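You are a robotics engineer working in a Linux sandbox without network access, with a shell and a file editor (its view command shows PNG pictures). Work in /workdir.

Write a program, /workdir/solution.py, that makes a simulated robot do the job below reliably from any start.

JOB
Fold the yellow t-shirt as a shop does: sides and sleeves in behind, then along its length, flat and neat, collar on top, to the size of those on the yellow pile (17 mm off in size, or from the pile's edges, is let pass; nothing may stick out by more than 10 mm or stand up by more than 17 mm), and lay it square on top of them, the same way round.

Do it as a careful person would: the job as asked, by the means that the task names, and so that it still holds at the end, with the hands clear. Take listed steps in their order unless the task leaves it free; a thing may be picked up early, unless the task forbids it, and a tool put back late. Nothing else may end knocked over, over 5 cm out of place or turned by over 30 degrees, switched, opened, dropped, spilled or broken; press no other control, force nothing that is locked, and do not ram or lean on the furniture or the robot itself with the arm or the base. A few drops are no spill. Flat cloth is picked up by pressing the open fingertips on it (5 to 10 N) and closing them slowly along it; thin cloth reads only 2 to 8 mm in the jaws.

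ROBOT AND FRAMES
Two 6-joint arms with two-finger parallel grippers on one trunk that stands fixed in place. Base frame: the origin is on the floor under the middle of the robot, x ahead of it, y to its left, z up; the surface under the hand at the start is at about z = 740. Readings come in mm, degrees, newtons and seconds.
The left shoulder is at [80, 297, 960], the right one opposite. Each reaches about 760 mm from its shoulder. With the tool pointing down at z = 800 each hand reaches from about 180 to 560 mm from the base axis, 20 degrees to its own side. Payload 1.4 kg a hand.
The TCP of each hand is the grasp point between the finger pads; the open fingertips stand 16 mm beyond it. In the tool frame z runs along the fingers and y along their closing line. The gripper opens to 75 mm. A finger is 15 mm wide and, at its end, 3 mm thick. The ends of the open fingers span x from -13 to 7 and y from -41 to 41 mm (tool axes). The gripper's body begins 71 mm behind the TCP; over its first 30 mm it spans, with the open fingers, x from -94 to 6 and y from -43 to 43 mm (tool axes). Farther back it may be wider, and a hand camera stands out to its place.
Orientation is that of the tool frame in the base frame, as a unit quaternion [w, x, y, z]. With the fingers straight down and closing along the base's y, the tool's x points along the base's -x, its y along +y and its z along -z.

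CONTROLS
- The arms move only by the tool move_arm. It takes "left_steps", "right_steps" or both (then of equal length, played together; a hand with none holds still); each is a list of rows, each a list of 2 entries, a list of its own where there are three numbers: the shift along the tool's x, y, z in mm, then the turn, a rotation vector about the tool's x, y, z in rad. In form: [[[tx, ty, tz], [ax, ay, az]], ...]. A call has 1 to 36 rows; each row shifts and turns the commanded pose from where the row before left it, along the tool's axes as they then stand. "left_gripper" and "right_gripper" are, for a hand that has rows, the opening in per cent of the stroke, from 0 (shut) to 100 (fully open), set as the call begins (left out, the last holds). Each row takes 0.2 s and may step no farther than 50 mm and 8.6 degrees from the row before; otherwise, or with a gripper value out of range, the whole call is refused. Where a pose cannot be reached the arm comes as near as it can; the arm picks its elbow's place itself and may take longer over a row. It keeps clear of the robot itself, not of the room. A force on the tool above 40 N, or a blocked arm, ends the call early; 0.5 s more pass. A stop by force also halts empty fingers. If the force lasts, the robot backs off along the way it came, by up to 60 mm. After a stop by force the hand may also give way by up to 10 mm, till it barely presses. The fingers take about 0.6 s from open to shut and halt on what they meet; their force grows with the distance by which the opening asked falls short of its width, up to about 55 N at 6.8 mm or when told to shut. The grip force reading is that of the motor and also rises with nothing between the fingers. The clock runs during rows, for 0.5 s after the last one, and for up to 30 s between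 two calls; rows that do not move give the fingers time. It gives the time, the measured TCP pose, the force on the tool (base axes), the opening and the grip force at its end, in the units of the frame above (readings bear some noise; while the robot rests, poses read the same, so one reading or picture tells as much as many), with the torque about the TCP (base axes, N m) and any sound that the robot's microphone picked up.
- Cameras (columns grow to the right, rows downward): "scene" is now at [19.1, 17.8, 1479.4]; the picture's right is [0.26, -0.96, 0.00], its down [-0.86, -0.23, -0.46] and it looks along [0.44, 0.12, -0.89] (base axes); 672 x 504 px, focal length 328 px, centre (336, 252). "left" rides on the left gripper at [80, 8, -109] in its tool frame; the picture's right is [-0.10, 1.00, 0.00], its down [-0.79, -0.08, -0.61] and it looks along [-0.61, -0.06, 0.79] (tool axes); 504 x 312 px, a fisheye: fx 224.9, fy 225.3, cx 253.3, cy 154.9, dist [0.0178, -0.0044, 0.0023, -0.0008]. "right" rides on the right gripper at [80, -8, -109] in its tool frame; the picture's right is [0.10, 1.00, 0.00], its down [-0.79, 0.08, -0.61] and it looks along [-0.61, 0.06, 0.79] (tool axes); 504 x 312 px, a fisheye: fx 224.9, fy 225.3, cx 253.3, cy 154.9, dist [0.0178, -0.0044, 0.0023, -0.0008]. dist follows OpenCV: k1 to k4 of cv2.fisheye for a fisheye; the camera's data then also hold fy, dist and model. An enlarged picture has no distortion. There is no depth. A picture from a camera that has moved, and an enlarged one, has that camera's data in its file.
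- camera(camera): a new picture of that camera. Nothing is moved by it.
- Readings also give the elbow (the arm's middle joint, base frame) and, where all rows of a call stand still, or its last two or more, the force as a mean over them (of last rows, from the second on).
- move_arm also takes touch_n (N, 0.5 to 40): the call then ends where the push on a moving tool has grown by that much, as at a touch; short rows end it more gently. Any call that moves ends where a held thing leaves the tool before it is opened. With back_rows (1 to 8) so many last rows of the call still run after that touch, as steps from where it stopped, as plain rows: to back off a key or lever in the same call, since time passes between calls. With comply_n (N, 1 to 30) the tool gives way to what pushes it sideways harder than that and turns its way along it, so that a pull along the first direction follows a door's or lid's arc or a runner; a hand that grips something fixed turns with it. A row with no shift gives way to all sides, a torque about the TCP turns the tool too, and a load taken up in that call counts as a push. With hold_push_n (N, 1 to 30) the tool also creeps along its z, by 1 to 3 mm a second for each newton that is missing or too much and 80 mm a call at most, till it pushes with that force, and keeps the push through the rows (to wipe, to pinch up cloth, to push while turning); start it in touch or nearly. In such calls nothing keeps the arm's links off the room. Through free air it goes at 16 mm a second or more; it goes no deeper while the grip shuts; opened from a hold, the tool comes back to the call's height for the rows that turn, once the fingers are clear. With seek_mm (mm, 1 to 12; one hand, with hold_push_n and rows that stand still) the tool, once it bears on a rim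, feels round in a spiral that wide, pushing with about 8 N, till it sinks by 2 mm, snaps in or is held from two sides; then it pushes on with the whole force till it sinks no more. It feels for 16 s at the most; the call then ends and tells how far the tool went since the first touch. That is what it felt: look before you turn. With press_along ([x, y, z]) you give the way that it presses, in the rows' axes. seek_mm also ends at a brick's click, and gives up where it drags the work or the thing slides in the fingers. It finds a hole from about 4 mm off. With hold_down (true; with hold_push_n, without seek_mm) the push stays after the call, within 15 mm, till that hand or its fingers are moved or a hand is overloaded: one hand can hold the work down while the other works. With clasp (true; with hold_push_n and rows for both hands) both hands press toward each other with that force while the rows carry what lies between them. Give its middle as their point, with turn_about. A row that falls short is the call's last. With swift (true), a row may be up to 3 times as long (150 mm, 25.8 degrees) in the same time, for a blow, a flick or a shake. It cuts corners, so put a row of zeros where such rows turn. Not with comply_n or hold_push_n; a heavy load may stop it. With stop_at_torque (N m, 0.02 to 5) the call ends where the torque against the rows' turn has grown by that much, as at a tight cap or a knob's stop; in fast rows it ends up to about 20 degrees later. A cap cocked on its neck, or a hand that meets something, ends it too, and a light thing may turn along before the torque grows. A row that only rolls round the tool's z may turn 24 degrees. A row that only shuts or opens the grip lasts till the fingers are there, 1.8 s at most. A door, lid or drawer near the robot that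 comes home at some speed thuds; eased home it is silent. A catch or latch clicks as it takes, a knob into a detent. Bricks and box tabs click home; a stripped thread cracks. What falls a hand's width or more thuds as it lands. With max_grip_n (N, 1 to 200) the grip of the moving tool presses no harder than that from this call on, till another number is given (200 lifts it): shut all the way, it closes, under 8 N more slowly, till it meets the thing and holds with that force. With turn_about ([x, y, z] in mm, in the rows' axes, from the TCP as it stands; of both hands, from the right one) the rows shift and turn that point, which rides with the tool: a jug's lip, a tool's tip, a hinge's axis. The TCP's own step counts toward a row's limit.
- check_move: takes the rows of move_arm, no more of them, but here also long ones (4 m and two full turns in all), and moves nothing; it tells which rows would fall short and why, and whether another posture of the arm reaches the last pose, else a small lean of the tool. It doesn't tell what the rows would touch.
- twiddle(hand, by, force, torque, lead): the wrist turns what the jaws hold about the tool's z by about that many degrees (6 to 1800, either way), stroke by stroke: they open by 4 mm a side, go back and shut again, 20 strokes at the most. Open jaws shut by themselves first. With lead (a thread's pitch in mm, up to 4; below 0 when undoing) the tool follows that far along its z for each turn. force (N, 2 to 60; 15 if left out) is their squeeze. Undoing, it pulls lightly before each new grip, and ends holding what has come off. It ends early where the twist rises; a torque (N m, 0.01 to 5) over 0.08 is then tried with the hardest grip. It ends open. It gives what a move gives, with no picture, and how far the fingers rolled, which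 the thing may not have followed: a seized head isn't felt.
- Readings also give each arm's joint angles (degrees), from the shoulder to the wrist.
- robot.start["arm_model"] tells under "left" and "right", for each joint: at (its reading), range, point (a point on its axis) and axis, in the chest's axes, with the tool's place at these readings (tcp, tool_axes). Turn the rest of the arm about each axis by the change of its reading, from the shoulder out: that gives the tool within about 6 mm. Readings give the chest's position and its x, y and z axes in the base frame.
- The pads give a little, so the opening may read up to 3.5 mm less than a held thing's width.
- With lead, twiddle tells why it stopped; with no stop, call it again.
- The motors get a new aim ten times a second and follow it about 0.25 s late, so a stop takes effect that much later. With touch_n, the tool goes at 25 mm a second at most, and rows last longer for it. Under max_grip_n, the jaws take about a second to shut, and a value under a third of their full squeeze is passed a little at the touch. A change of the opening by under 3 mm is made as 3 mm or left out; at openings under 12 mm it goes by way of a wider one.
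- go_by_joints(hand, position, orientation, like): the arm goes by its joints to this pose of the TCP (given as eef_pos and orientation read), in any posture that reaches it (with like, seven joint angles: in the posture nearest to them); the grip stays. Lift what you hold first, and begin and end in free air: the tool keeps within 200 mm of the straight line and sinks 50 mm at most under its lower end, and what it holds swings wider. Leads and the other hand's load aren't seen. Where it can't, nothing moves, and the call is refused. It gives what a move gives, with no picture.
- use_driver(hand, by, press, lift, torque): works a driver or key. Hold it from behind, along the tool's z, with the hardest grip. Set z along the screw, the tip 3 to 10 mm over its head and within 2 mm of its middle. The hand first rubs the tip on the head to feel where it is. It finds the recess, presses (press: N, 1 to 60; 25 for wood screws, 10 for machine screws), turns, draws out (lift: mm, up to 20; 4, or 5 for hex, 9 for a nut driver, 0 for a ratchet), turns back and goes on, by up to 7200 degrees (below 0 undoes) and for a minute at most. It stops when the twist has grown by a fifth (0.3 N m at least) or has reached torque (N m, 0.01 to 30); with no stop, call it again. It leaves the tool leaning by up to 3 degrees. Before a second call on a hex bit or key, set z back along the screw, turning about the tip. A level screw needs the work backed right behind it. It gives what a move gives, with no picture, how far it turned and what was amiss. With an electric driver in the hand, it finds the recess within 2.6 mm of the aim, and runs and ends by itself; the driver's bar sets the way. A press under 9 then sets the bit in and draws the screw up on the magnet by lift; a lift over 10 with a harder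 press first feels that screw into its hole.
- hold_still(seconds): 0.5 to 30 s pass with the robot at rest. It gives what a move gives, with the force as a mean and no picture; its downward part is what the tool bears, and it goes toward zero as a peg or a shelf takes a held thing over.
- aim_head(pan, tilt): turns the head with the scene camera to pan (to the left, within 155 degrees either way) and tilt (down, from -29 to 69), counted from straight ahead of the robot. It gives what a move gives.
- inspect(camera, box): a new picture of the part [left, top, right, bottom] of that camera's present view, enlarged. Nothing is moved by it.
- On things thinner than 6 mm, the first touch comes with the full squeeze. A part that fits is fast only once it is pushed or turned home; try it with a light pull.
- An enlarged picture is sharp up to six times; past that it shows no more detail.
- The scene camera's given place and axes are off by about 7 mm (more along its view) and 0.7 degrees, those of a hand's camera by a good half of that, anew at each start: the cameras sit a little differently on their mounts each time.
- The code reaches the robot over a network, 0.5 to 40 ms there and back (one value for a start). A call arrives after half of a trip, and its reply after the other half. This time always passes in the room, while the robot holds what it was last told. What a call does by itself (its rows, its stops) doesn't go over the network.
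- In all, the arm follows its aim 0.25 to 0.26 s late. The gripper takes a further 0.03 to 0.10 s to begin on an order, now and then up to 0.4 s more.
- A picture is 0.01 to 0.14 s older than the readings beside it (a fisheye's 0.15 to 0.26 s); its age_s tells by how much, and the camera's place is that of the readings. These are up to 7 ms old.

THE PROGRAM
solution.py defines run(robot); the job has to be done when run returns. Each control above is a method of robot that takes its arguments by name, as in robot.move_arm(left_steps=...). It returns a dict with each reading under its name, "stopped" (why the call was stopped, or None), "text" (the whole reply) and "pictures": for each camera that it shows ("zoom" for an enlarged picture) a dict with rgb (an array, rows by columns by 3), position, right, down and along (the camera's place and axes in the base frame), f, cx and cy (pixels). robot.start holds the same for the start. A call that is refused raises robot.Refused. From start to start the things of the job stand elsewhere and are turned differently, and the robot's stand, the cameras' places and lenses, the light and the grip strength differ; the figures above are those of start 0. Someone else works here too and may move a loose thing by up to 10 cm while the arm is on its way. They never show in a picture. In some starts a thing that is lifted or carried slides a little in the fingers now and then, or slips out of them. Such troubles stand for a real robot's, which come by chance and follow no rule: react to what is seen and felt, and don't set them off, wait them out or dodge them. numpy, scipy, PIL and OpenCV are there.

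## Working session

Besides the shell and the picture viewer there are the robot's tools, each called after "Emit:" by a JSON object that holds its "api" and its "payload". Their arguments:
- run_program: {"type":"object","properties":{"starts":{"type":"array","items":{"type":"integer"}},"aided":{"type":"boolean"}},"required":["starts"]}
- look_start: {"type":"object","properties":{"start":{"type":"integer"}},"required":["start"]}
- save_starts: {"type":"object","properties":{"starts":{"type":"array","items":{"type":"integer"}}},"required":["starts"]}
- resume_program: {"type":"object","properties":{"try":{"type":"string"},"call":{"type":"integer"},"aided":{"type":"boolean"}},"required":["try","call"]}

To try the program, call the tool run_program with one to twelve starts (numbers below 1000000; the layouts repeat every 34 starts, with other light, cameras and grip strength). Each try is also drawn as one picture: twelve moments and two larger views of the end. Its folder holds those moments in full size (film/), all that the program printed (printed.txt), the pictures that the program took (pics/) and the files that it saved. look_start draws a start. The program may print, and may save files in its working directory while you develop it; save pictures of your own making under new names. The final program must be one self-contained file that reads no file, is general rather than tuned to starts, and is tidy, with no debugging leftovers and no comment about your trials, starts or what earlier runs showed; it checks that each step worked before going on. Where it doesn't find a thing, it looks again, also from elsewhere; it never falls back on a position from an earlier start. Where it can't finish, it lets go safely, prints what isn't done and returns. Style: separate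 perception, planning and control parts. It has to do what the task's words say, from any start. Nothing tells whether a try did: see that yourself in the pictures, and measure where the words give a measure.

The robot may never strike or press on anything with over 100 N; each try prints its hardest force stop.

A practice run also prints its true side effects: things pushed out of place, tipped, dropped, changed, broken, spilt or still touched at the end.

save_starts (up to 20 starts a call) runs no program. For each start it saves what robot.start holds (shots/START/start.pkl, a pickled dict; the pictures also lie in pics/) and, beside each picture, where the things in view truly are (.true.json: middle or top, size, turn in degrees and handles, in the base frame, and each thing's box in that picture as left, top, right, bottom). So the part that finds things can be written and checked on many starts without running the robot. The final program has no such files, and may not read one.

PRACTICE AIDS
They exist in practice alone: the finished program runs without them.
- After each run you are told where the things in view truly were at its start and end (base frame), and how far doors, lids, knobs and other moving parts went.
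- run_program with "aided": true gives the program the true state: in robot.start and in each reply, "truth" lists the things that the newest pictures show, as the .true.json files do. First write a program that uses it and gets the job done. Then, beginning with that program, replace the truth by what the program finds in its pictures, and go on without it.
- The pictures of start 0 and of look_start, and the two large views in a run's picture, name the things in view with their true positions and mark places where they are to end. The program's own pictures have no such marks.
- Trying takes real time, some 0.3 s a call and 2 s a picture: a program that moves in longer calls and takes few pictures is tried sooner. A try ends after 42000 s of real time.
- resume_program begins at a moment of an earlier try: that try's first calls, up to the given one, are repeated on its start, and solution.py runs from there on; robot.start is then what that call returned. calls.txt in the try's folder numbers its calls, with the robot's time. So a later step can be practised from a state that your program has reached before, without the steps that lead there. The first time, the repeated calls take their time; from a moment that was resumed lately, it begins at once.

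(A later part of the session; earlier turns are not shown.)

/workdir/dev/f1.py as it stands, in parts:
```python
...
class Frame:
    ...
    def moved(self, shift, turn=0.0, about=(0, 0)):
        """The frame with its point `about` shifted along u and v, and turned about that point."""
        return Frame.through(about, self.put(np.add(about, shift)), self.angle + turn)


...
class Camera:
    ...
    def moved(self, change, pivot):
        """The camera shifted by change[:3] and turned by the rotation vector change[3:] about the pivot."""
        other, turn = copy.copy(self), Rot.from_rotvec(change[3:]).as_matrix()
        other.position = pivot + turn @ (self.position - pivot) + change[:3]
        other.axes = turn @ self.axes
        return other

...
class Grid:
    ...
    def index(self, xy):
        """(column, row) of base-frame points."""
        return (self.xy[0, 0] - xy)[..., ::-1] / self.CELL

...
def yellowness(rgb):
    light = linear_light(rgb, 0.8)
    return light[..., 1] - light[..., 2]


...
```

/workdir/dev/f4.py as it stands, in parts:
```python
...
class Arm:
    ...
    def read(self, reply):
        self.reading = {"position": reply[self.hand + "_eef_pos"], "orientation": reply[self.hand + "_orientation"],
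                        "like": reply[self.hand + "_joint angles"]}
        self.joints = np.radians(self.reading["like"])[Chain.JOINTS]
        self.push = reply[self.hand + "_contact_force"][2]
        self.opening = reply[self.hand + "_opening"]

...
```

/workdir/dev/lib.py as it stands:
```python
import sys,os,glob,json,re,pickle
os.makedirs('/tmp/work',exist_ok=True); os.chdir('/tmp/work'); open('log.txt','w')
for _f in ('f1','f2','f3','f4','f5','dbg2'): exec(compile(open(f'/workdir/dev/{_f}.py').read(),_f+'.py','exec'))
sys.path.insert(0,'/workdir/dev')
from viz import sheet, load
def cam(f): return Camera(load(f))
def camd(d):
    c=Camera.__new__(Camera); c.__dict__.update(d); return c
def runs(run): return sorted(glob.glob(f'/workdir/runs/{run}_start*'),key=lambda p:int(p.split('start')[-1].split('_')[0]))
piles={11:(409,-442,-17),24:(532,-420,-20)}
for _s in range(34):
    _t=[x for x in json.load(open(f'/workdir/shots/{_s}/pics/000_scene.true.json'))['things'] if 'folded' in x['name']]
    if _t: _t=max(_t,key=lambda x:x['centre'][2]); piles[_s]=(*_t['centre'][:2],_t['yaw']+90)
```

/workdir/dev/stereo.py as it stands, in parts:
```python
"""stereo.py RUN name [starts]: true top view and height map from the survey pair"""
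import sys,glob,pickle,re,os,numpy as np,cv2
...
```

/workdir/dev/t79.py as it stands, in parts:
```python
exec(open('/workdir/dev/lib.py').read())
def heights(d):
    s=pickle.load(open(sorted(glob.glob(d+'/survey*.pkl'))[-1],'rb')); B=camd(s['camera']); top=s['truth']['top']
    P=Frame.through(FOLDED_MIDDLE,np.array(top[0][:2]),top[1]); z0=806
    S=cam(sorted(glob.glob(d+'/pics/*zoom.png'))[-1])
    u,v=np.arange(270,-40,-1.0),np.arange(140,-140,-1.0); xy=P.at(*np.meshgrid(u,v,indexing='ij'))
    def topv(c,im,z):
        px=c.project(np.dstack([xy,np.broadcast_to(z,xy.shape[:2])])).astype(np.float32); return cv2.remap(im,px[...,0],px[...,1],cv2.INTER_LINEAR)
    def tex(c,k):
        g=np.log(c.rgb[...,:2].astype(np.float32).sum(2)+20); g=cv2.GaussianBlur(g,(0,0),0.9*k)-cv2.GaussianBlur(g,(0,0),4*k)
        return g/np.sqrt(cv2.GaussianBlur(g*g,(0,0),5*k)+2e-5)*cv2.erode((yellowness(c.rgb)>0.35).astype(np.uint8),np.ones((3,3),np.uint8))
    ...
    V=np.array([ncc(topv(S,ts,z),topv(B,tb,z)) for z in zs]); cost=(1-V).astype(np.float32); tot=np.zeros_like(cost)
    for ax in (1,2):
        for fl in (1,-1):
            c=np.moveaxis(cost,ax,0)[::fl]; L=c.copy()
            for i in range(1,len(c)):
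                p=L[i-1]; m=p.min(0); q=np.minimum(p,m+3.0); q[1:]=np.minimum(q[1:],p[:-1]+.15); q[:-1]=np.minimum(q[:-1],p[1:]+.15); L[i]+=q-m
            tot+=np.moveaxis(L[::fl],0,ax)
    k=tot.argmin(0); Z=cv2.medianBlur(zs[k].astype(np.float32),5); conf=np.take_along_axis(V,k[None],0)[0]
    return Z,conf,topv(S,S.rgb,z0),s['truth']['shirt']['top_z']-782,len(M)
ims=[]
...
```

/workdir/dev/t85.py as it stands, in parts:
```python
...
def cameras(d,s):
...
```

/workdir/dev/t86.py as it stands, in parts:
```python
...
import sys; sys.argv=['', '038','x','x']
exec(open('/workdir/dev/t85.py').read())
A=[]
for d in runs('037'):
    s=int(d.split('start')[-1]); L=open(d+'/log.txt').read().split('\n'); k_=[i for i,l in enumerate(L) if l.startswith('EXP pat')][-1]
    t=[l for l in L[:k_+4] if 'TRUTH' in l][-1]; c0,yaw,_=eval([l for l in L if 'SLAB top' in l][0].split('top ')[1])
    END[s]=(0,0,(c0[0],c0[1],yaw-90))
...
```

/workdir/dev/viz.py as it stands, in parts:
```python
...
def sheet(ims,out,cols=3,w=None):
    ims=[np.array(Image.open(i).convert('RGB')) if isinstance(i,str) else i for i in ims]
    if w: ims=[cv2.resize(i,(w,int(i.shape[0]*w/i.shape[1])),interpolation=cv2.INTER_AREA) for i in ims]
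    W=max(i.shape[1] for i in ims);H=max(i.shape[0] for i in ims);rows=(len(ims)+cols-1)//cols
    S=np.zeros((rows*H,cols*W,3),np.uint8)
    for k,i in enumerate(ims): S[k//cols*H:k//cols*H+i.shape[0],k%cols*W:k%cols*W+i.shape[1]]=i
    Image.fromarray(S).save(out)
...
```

View /tmp/a.png

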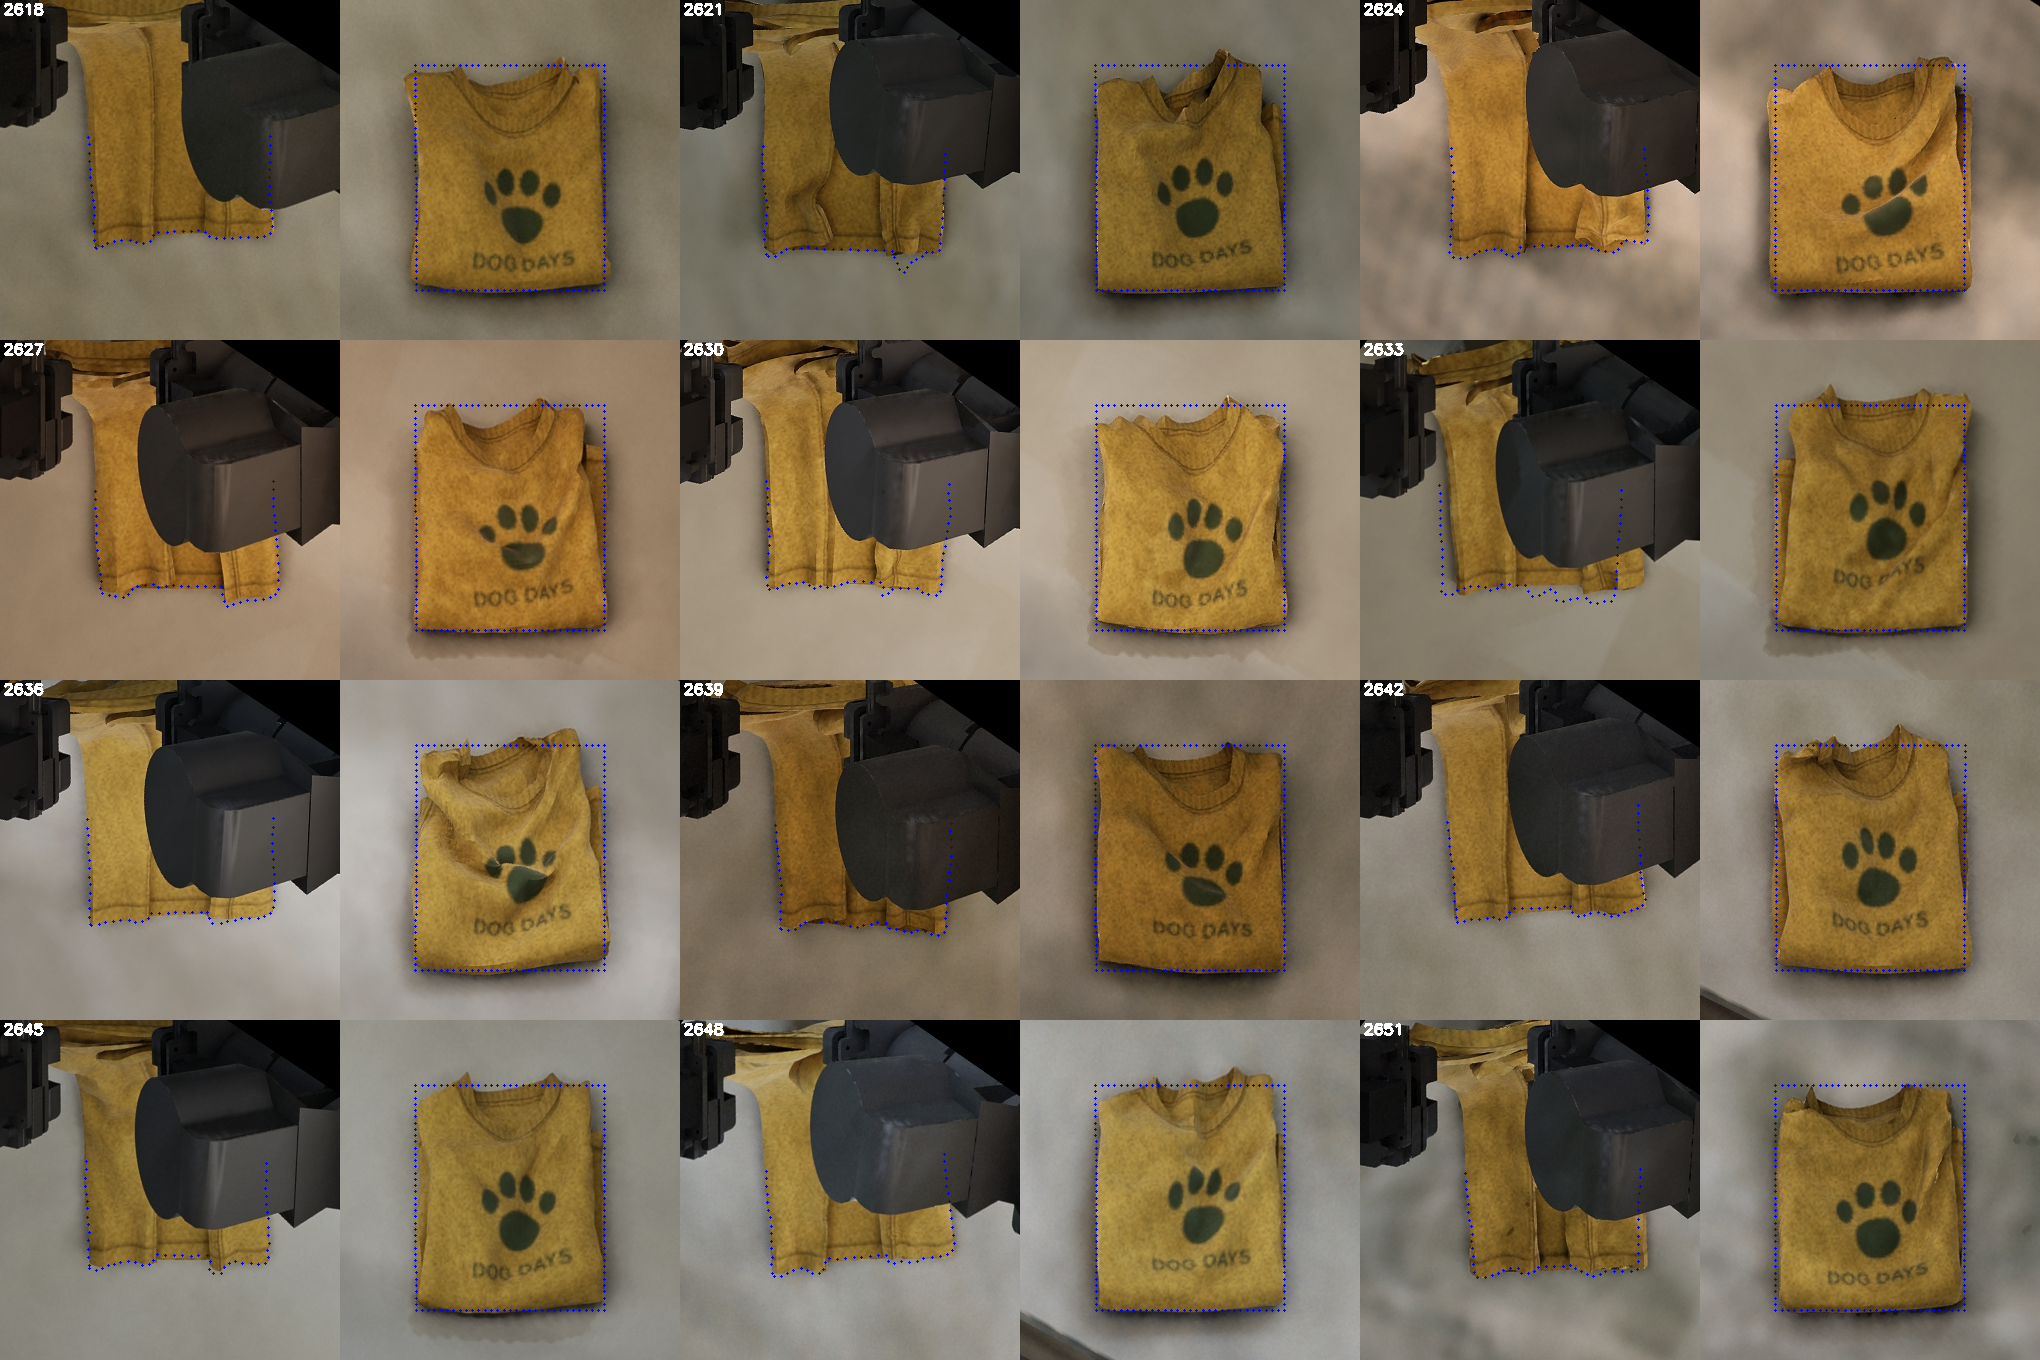

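```bash
cd /workdir/dev; cat > t89.py <<'E'
# stereo height of the shirt on the pile for final runs (and aided runs for calibration)
import sys; RUN=sys.argv[1]; WHICH=sys.argv[2].split(',') if len(sys.argv)>2 else None; OUT=sys.argv[3] if len(sys.argv)>3 else '/tmp/a.png'
sys.argv=['',RUN if RUN>='038' else '038','x','x']
exec(open('/workdir/dev/t85.py').read())
src=open('/workdir/dev/t79.py').read(); src=src[src.index('def heights'):src.index('ims=[]')]
src=src.replace(src[src.index('    s=pickle'):src.index('    S=cam')],'    P,_,B=cameras(d,st); P=P.moved((-112,0)); z0=804\n').replace('def heights(d)','def heights(d,st)').replace("s['truth']['shirt']['top_z']-782,","")
exec(src)
ims=[]
for d in runs(RUN):
    st=int(d.split('start')[-1]); true=None
    if WHICH and str(st) not in WHICH: continue
    if RUN<'038':
        L=open(d+'/log.txt').read().split('\n'); c0,yaw,_=eval([l for l in L if 'SLAB top' in l][0].split('top ')[1]); END[st]=(0,0,(c0[0],c0[1],yaw-90))
        true=int([l for l in L if 'TRUTH' in l][-1].split()[2])-782
    Z,conf,rgb,n=heights(d,st); rgb=np.clip(rgb*1.3,0,255).astype(np.uint8)
    cloth=ndimage.binary_fill_holes(yellowness(rgb)>0.7); ok=(cv2.GaussianBlur(conf,(0,0),3)>0.4)&ndimage.binary_erosion(cloth,iterations=10)
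    ok[:,:52]=False; ok[262:]=False; ok=ndimage.binary_opening(ok,iterations=3)
    core=np.zeros_like(ok); core[60:260,55:225]=True; med=np.median(Z[ok&core]); hi=np.percentile(Z[ok],99.5)
    print(st,'highest over median %.0f'%(hi-med),'p90 %.0f'%(np.percentile(Z[ok],90)-med),'covered %.2f'%ok[core].mean(),'true top',true,flush=True)
    hm=cv2.applyColorMap(np.clip((Z-med+20)*255/40,0,255).astype(np.uint8),cv2.COLORMAP_JET)[...,::-1].copy(); hm[~ok]=60
    cv2.putText(hm,f"{st} +{hi-med:.0f}",(3,14),0,.5,(255,255,255),1); ims+=[rgb,hm]
sheet(ims,OUT,6)
E
(timeout 560 python3 t89.py 037 2553,2557,2562,2568,2580,2593,2598,2608 /tmp/a1.png > /tmp/o1.txt 2>&1) & timeout 560 python3 t89.py 038; wait; cat /tmp/o1.txt
```

```text
2618 highest over median 28 p90 6 covered 0.96 true top None
2621 highest over median 23 p90 7 covered 0.92 true top None
2624 highest over median 23 p90 9 covered 0.88 true top None
2627 highest over median 28 p90 9 covered 0.85 true top None
2630 highest over median 29 p90 9 covered 0.82 true top None
2633 highest over median 22 p90 9 covered 0.79 true top None
2636 highest over median 15 p90 7 covered 0.81 true top None
2639 highest over median 24 p90 8 covered 0.89 true top None
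2642 highest over median 24 p90 9 covered 0.86 true top None
2645 highest over median 25 p90 7 covered 0.84 true top None
2648 highest over median 25 p90 8 covered 0.91 true top None
2651 highest over median 27 p90 7 covered 0.90 true top None
2553 highest over median 16 p90 6 covered 0.92 true top 33
2557 highest over median 12 p90 7 covered 0.92 true top 27
2562 highest over median 27 p90 9 covered 0.93 true top 30
2568 highest over median 19 p90 12 covered 0.87 true top 38
2580 highest over median 24 p90 5 covered 0.86 true top 35
2593 highest over median 9 p90 5 covered 0.84 true top 33
2598 highest over median 17 p90 9 covered 0.92 true top 34
2608 highest over median 29 p90 9 covered 0.93 true top 29
```

View /tmp/a.png

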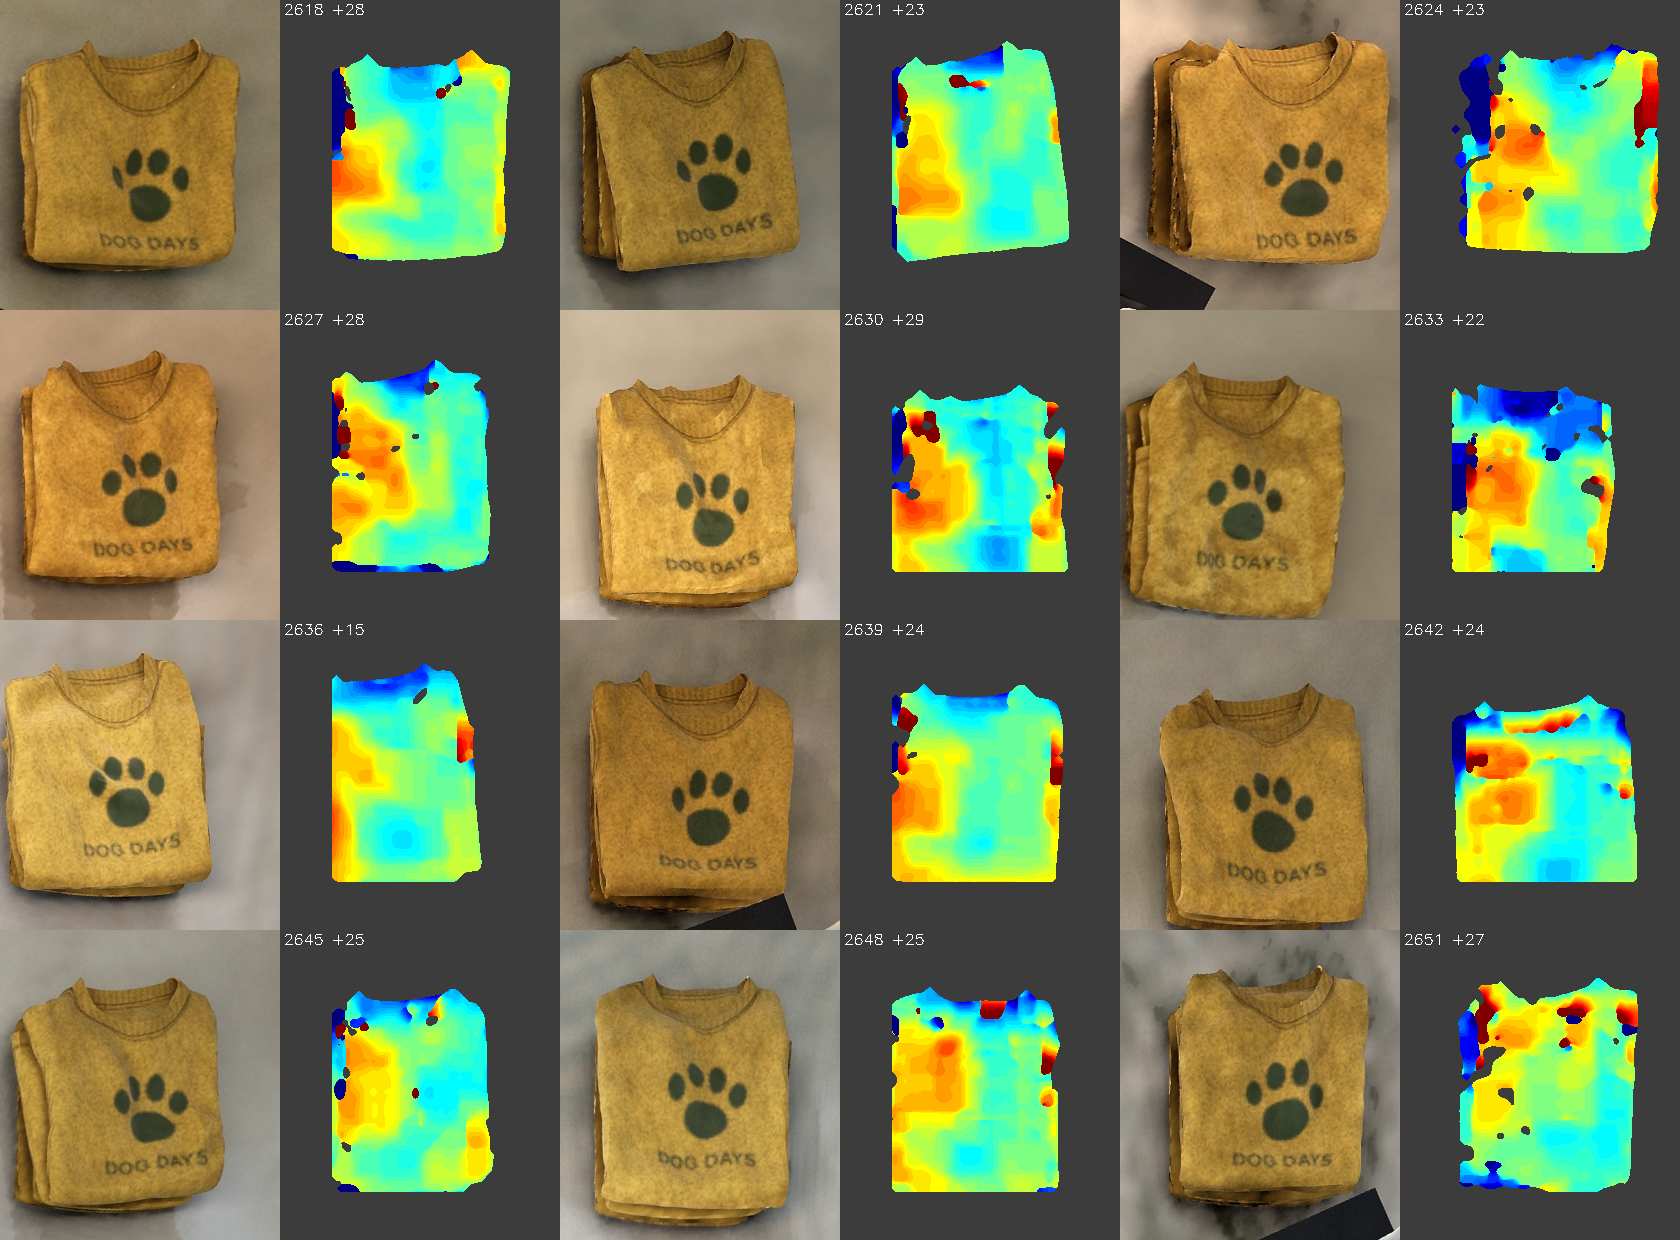

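```bash
cd /workdir; ls; wc -l solution.py dev/f*.py | tail -30
```

```text
__pycache__
dev
pics
runs
shots
solution.py
start0
    477 dev/f4_030.py
    476 dev/f4_031.py
    476 dev/f4_032.py
    476 dev/f4_033.py
    476 dev/f4_034.py
    483 dev/f4_035.py
    483 dev/f4_036.py
    483 dev/f4_037.py
    188 dev/f5.py
    180 dev/f5_030.py
    181 dev/f5_031.py
    181 dev/f5_032.py
    181 dev/f5_033.py
    177 dev/f5_034.py
    184 dev/f5_035.py
    184 dev/f5_036.py
    184 dev/f5_037.py
     54 dev/fake.py
     77 dev/fake2.py
   2066 dev/final_038.py
     25 dev/fit1.py
     26 dev/fit2.py
     22 dev/fit3.py
     14 dev/fit4.py
     21 dev/fit5.py
     30 dev/fit6.py
     23 dev/fit7.py
     18 dev/fit8.py
     22 dev/fit9.py
  21922 total
```

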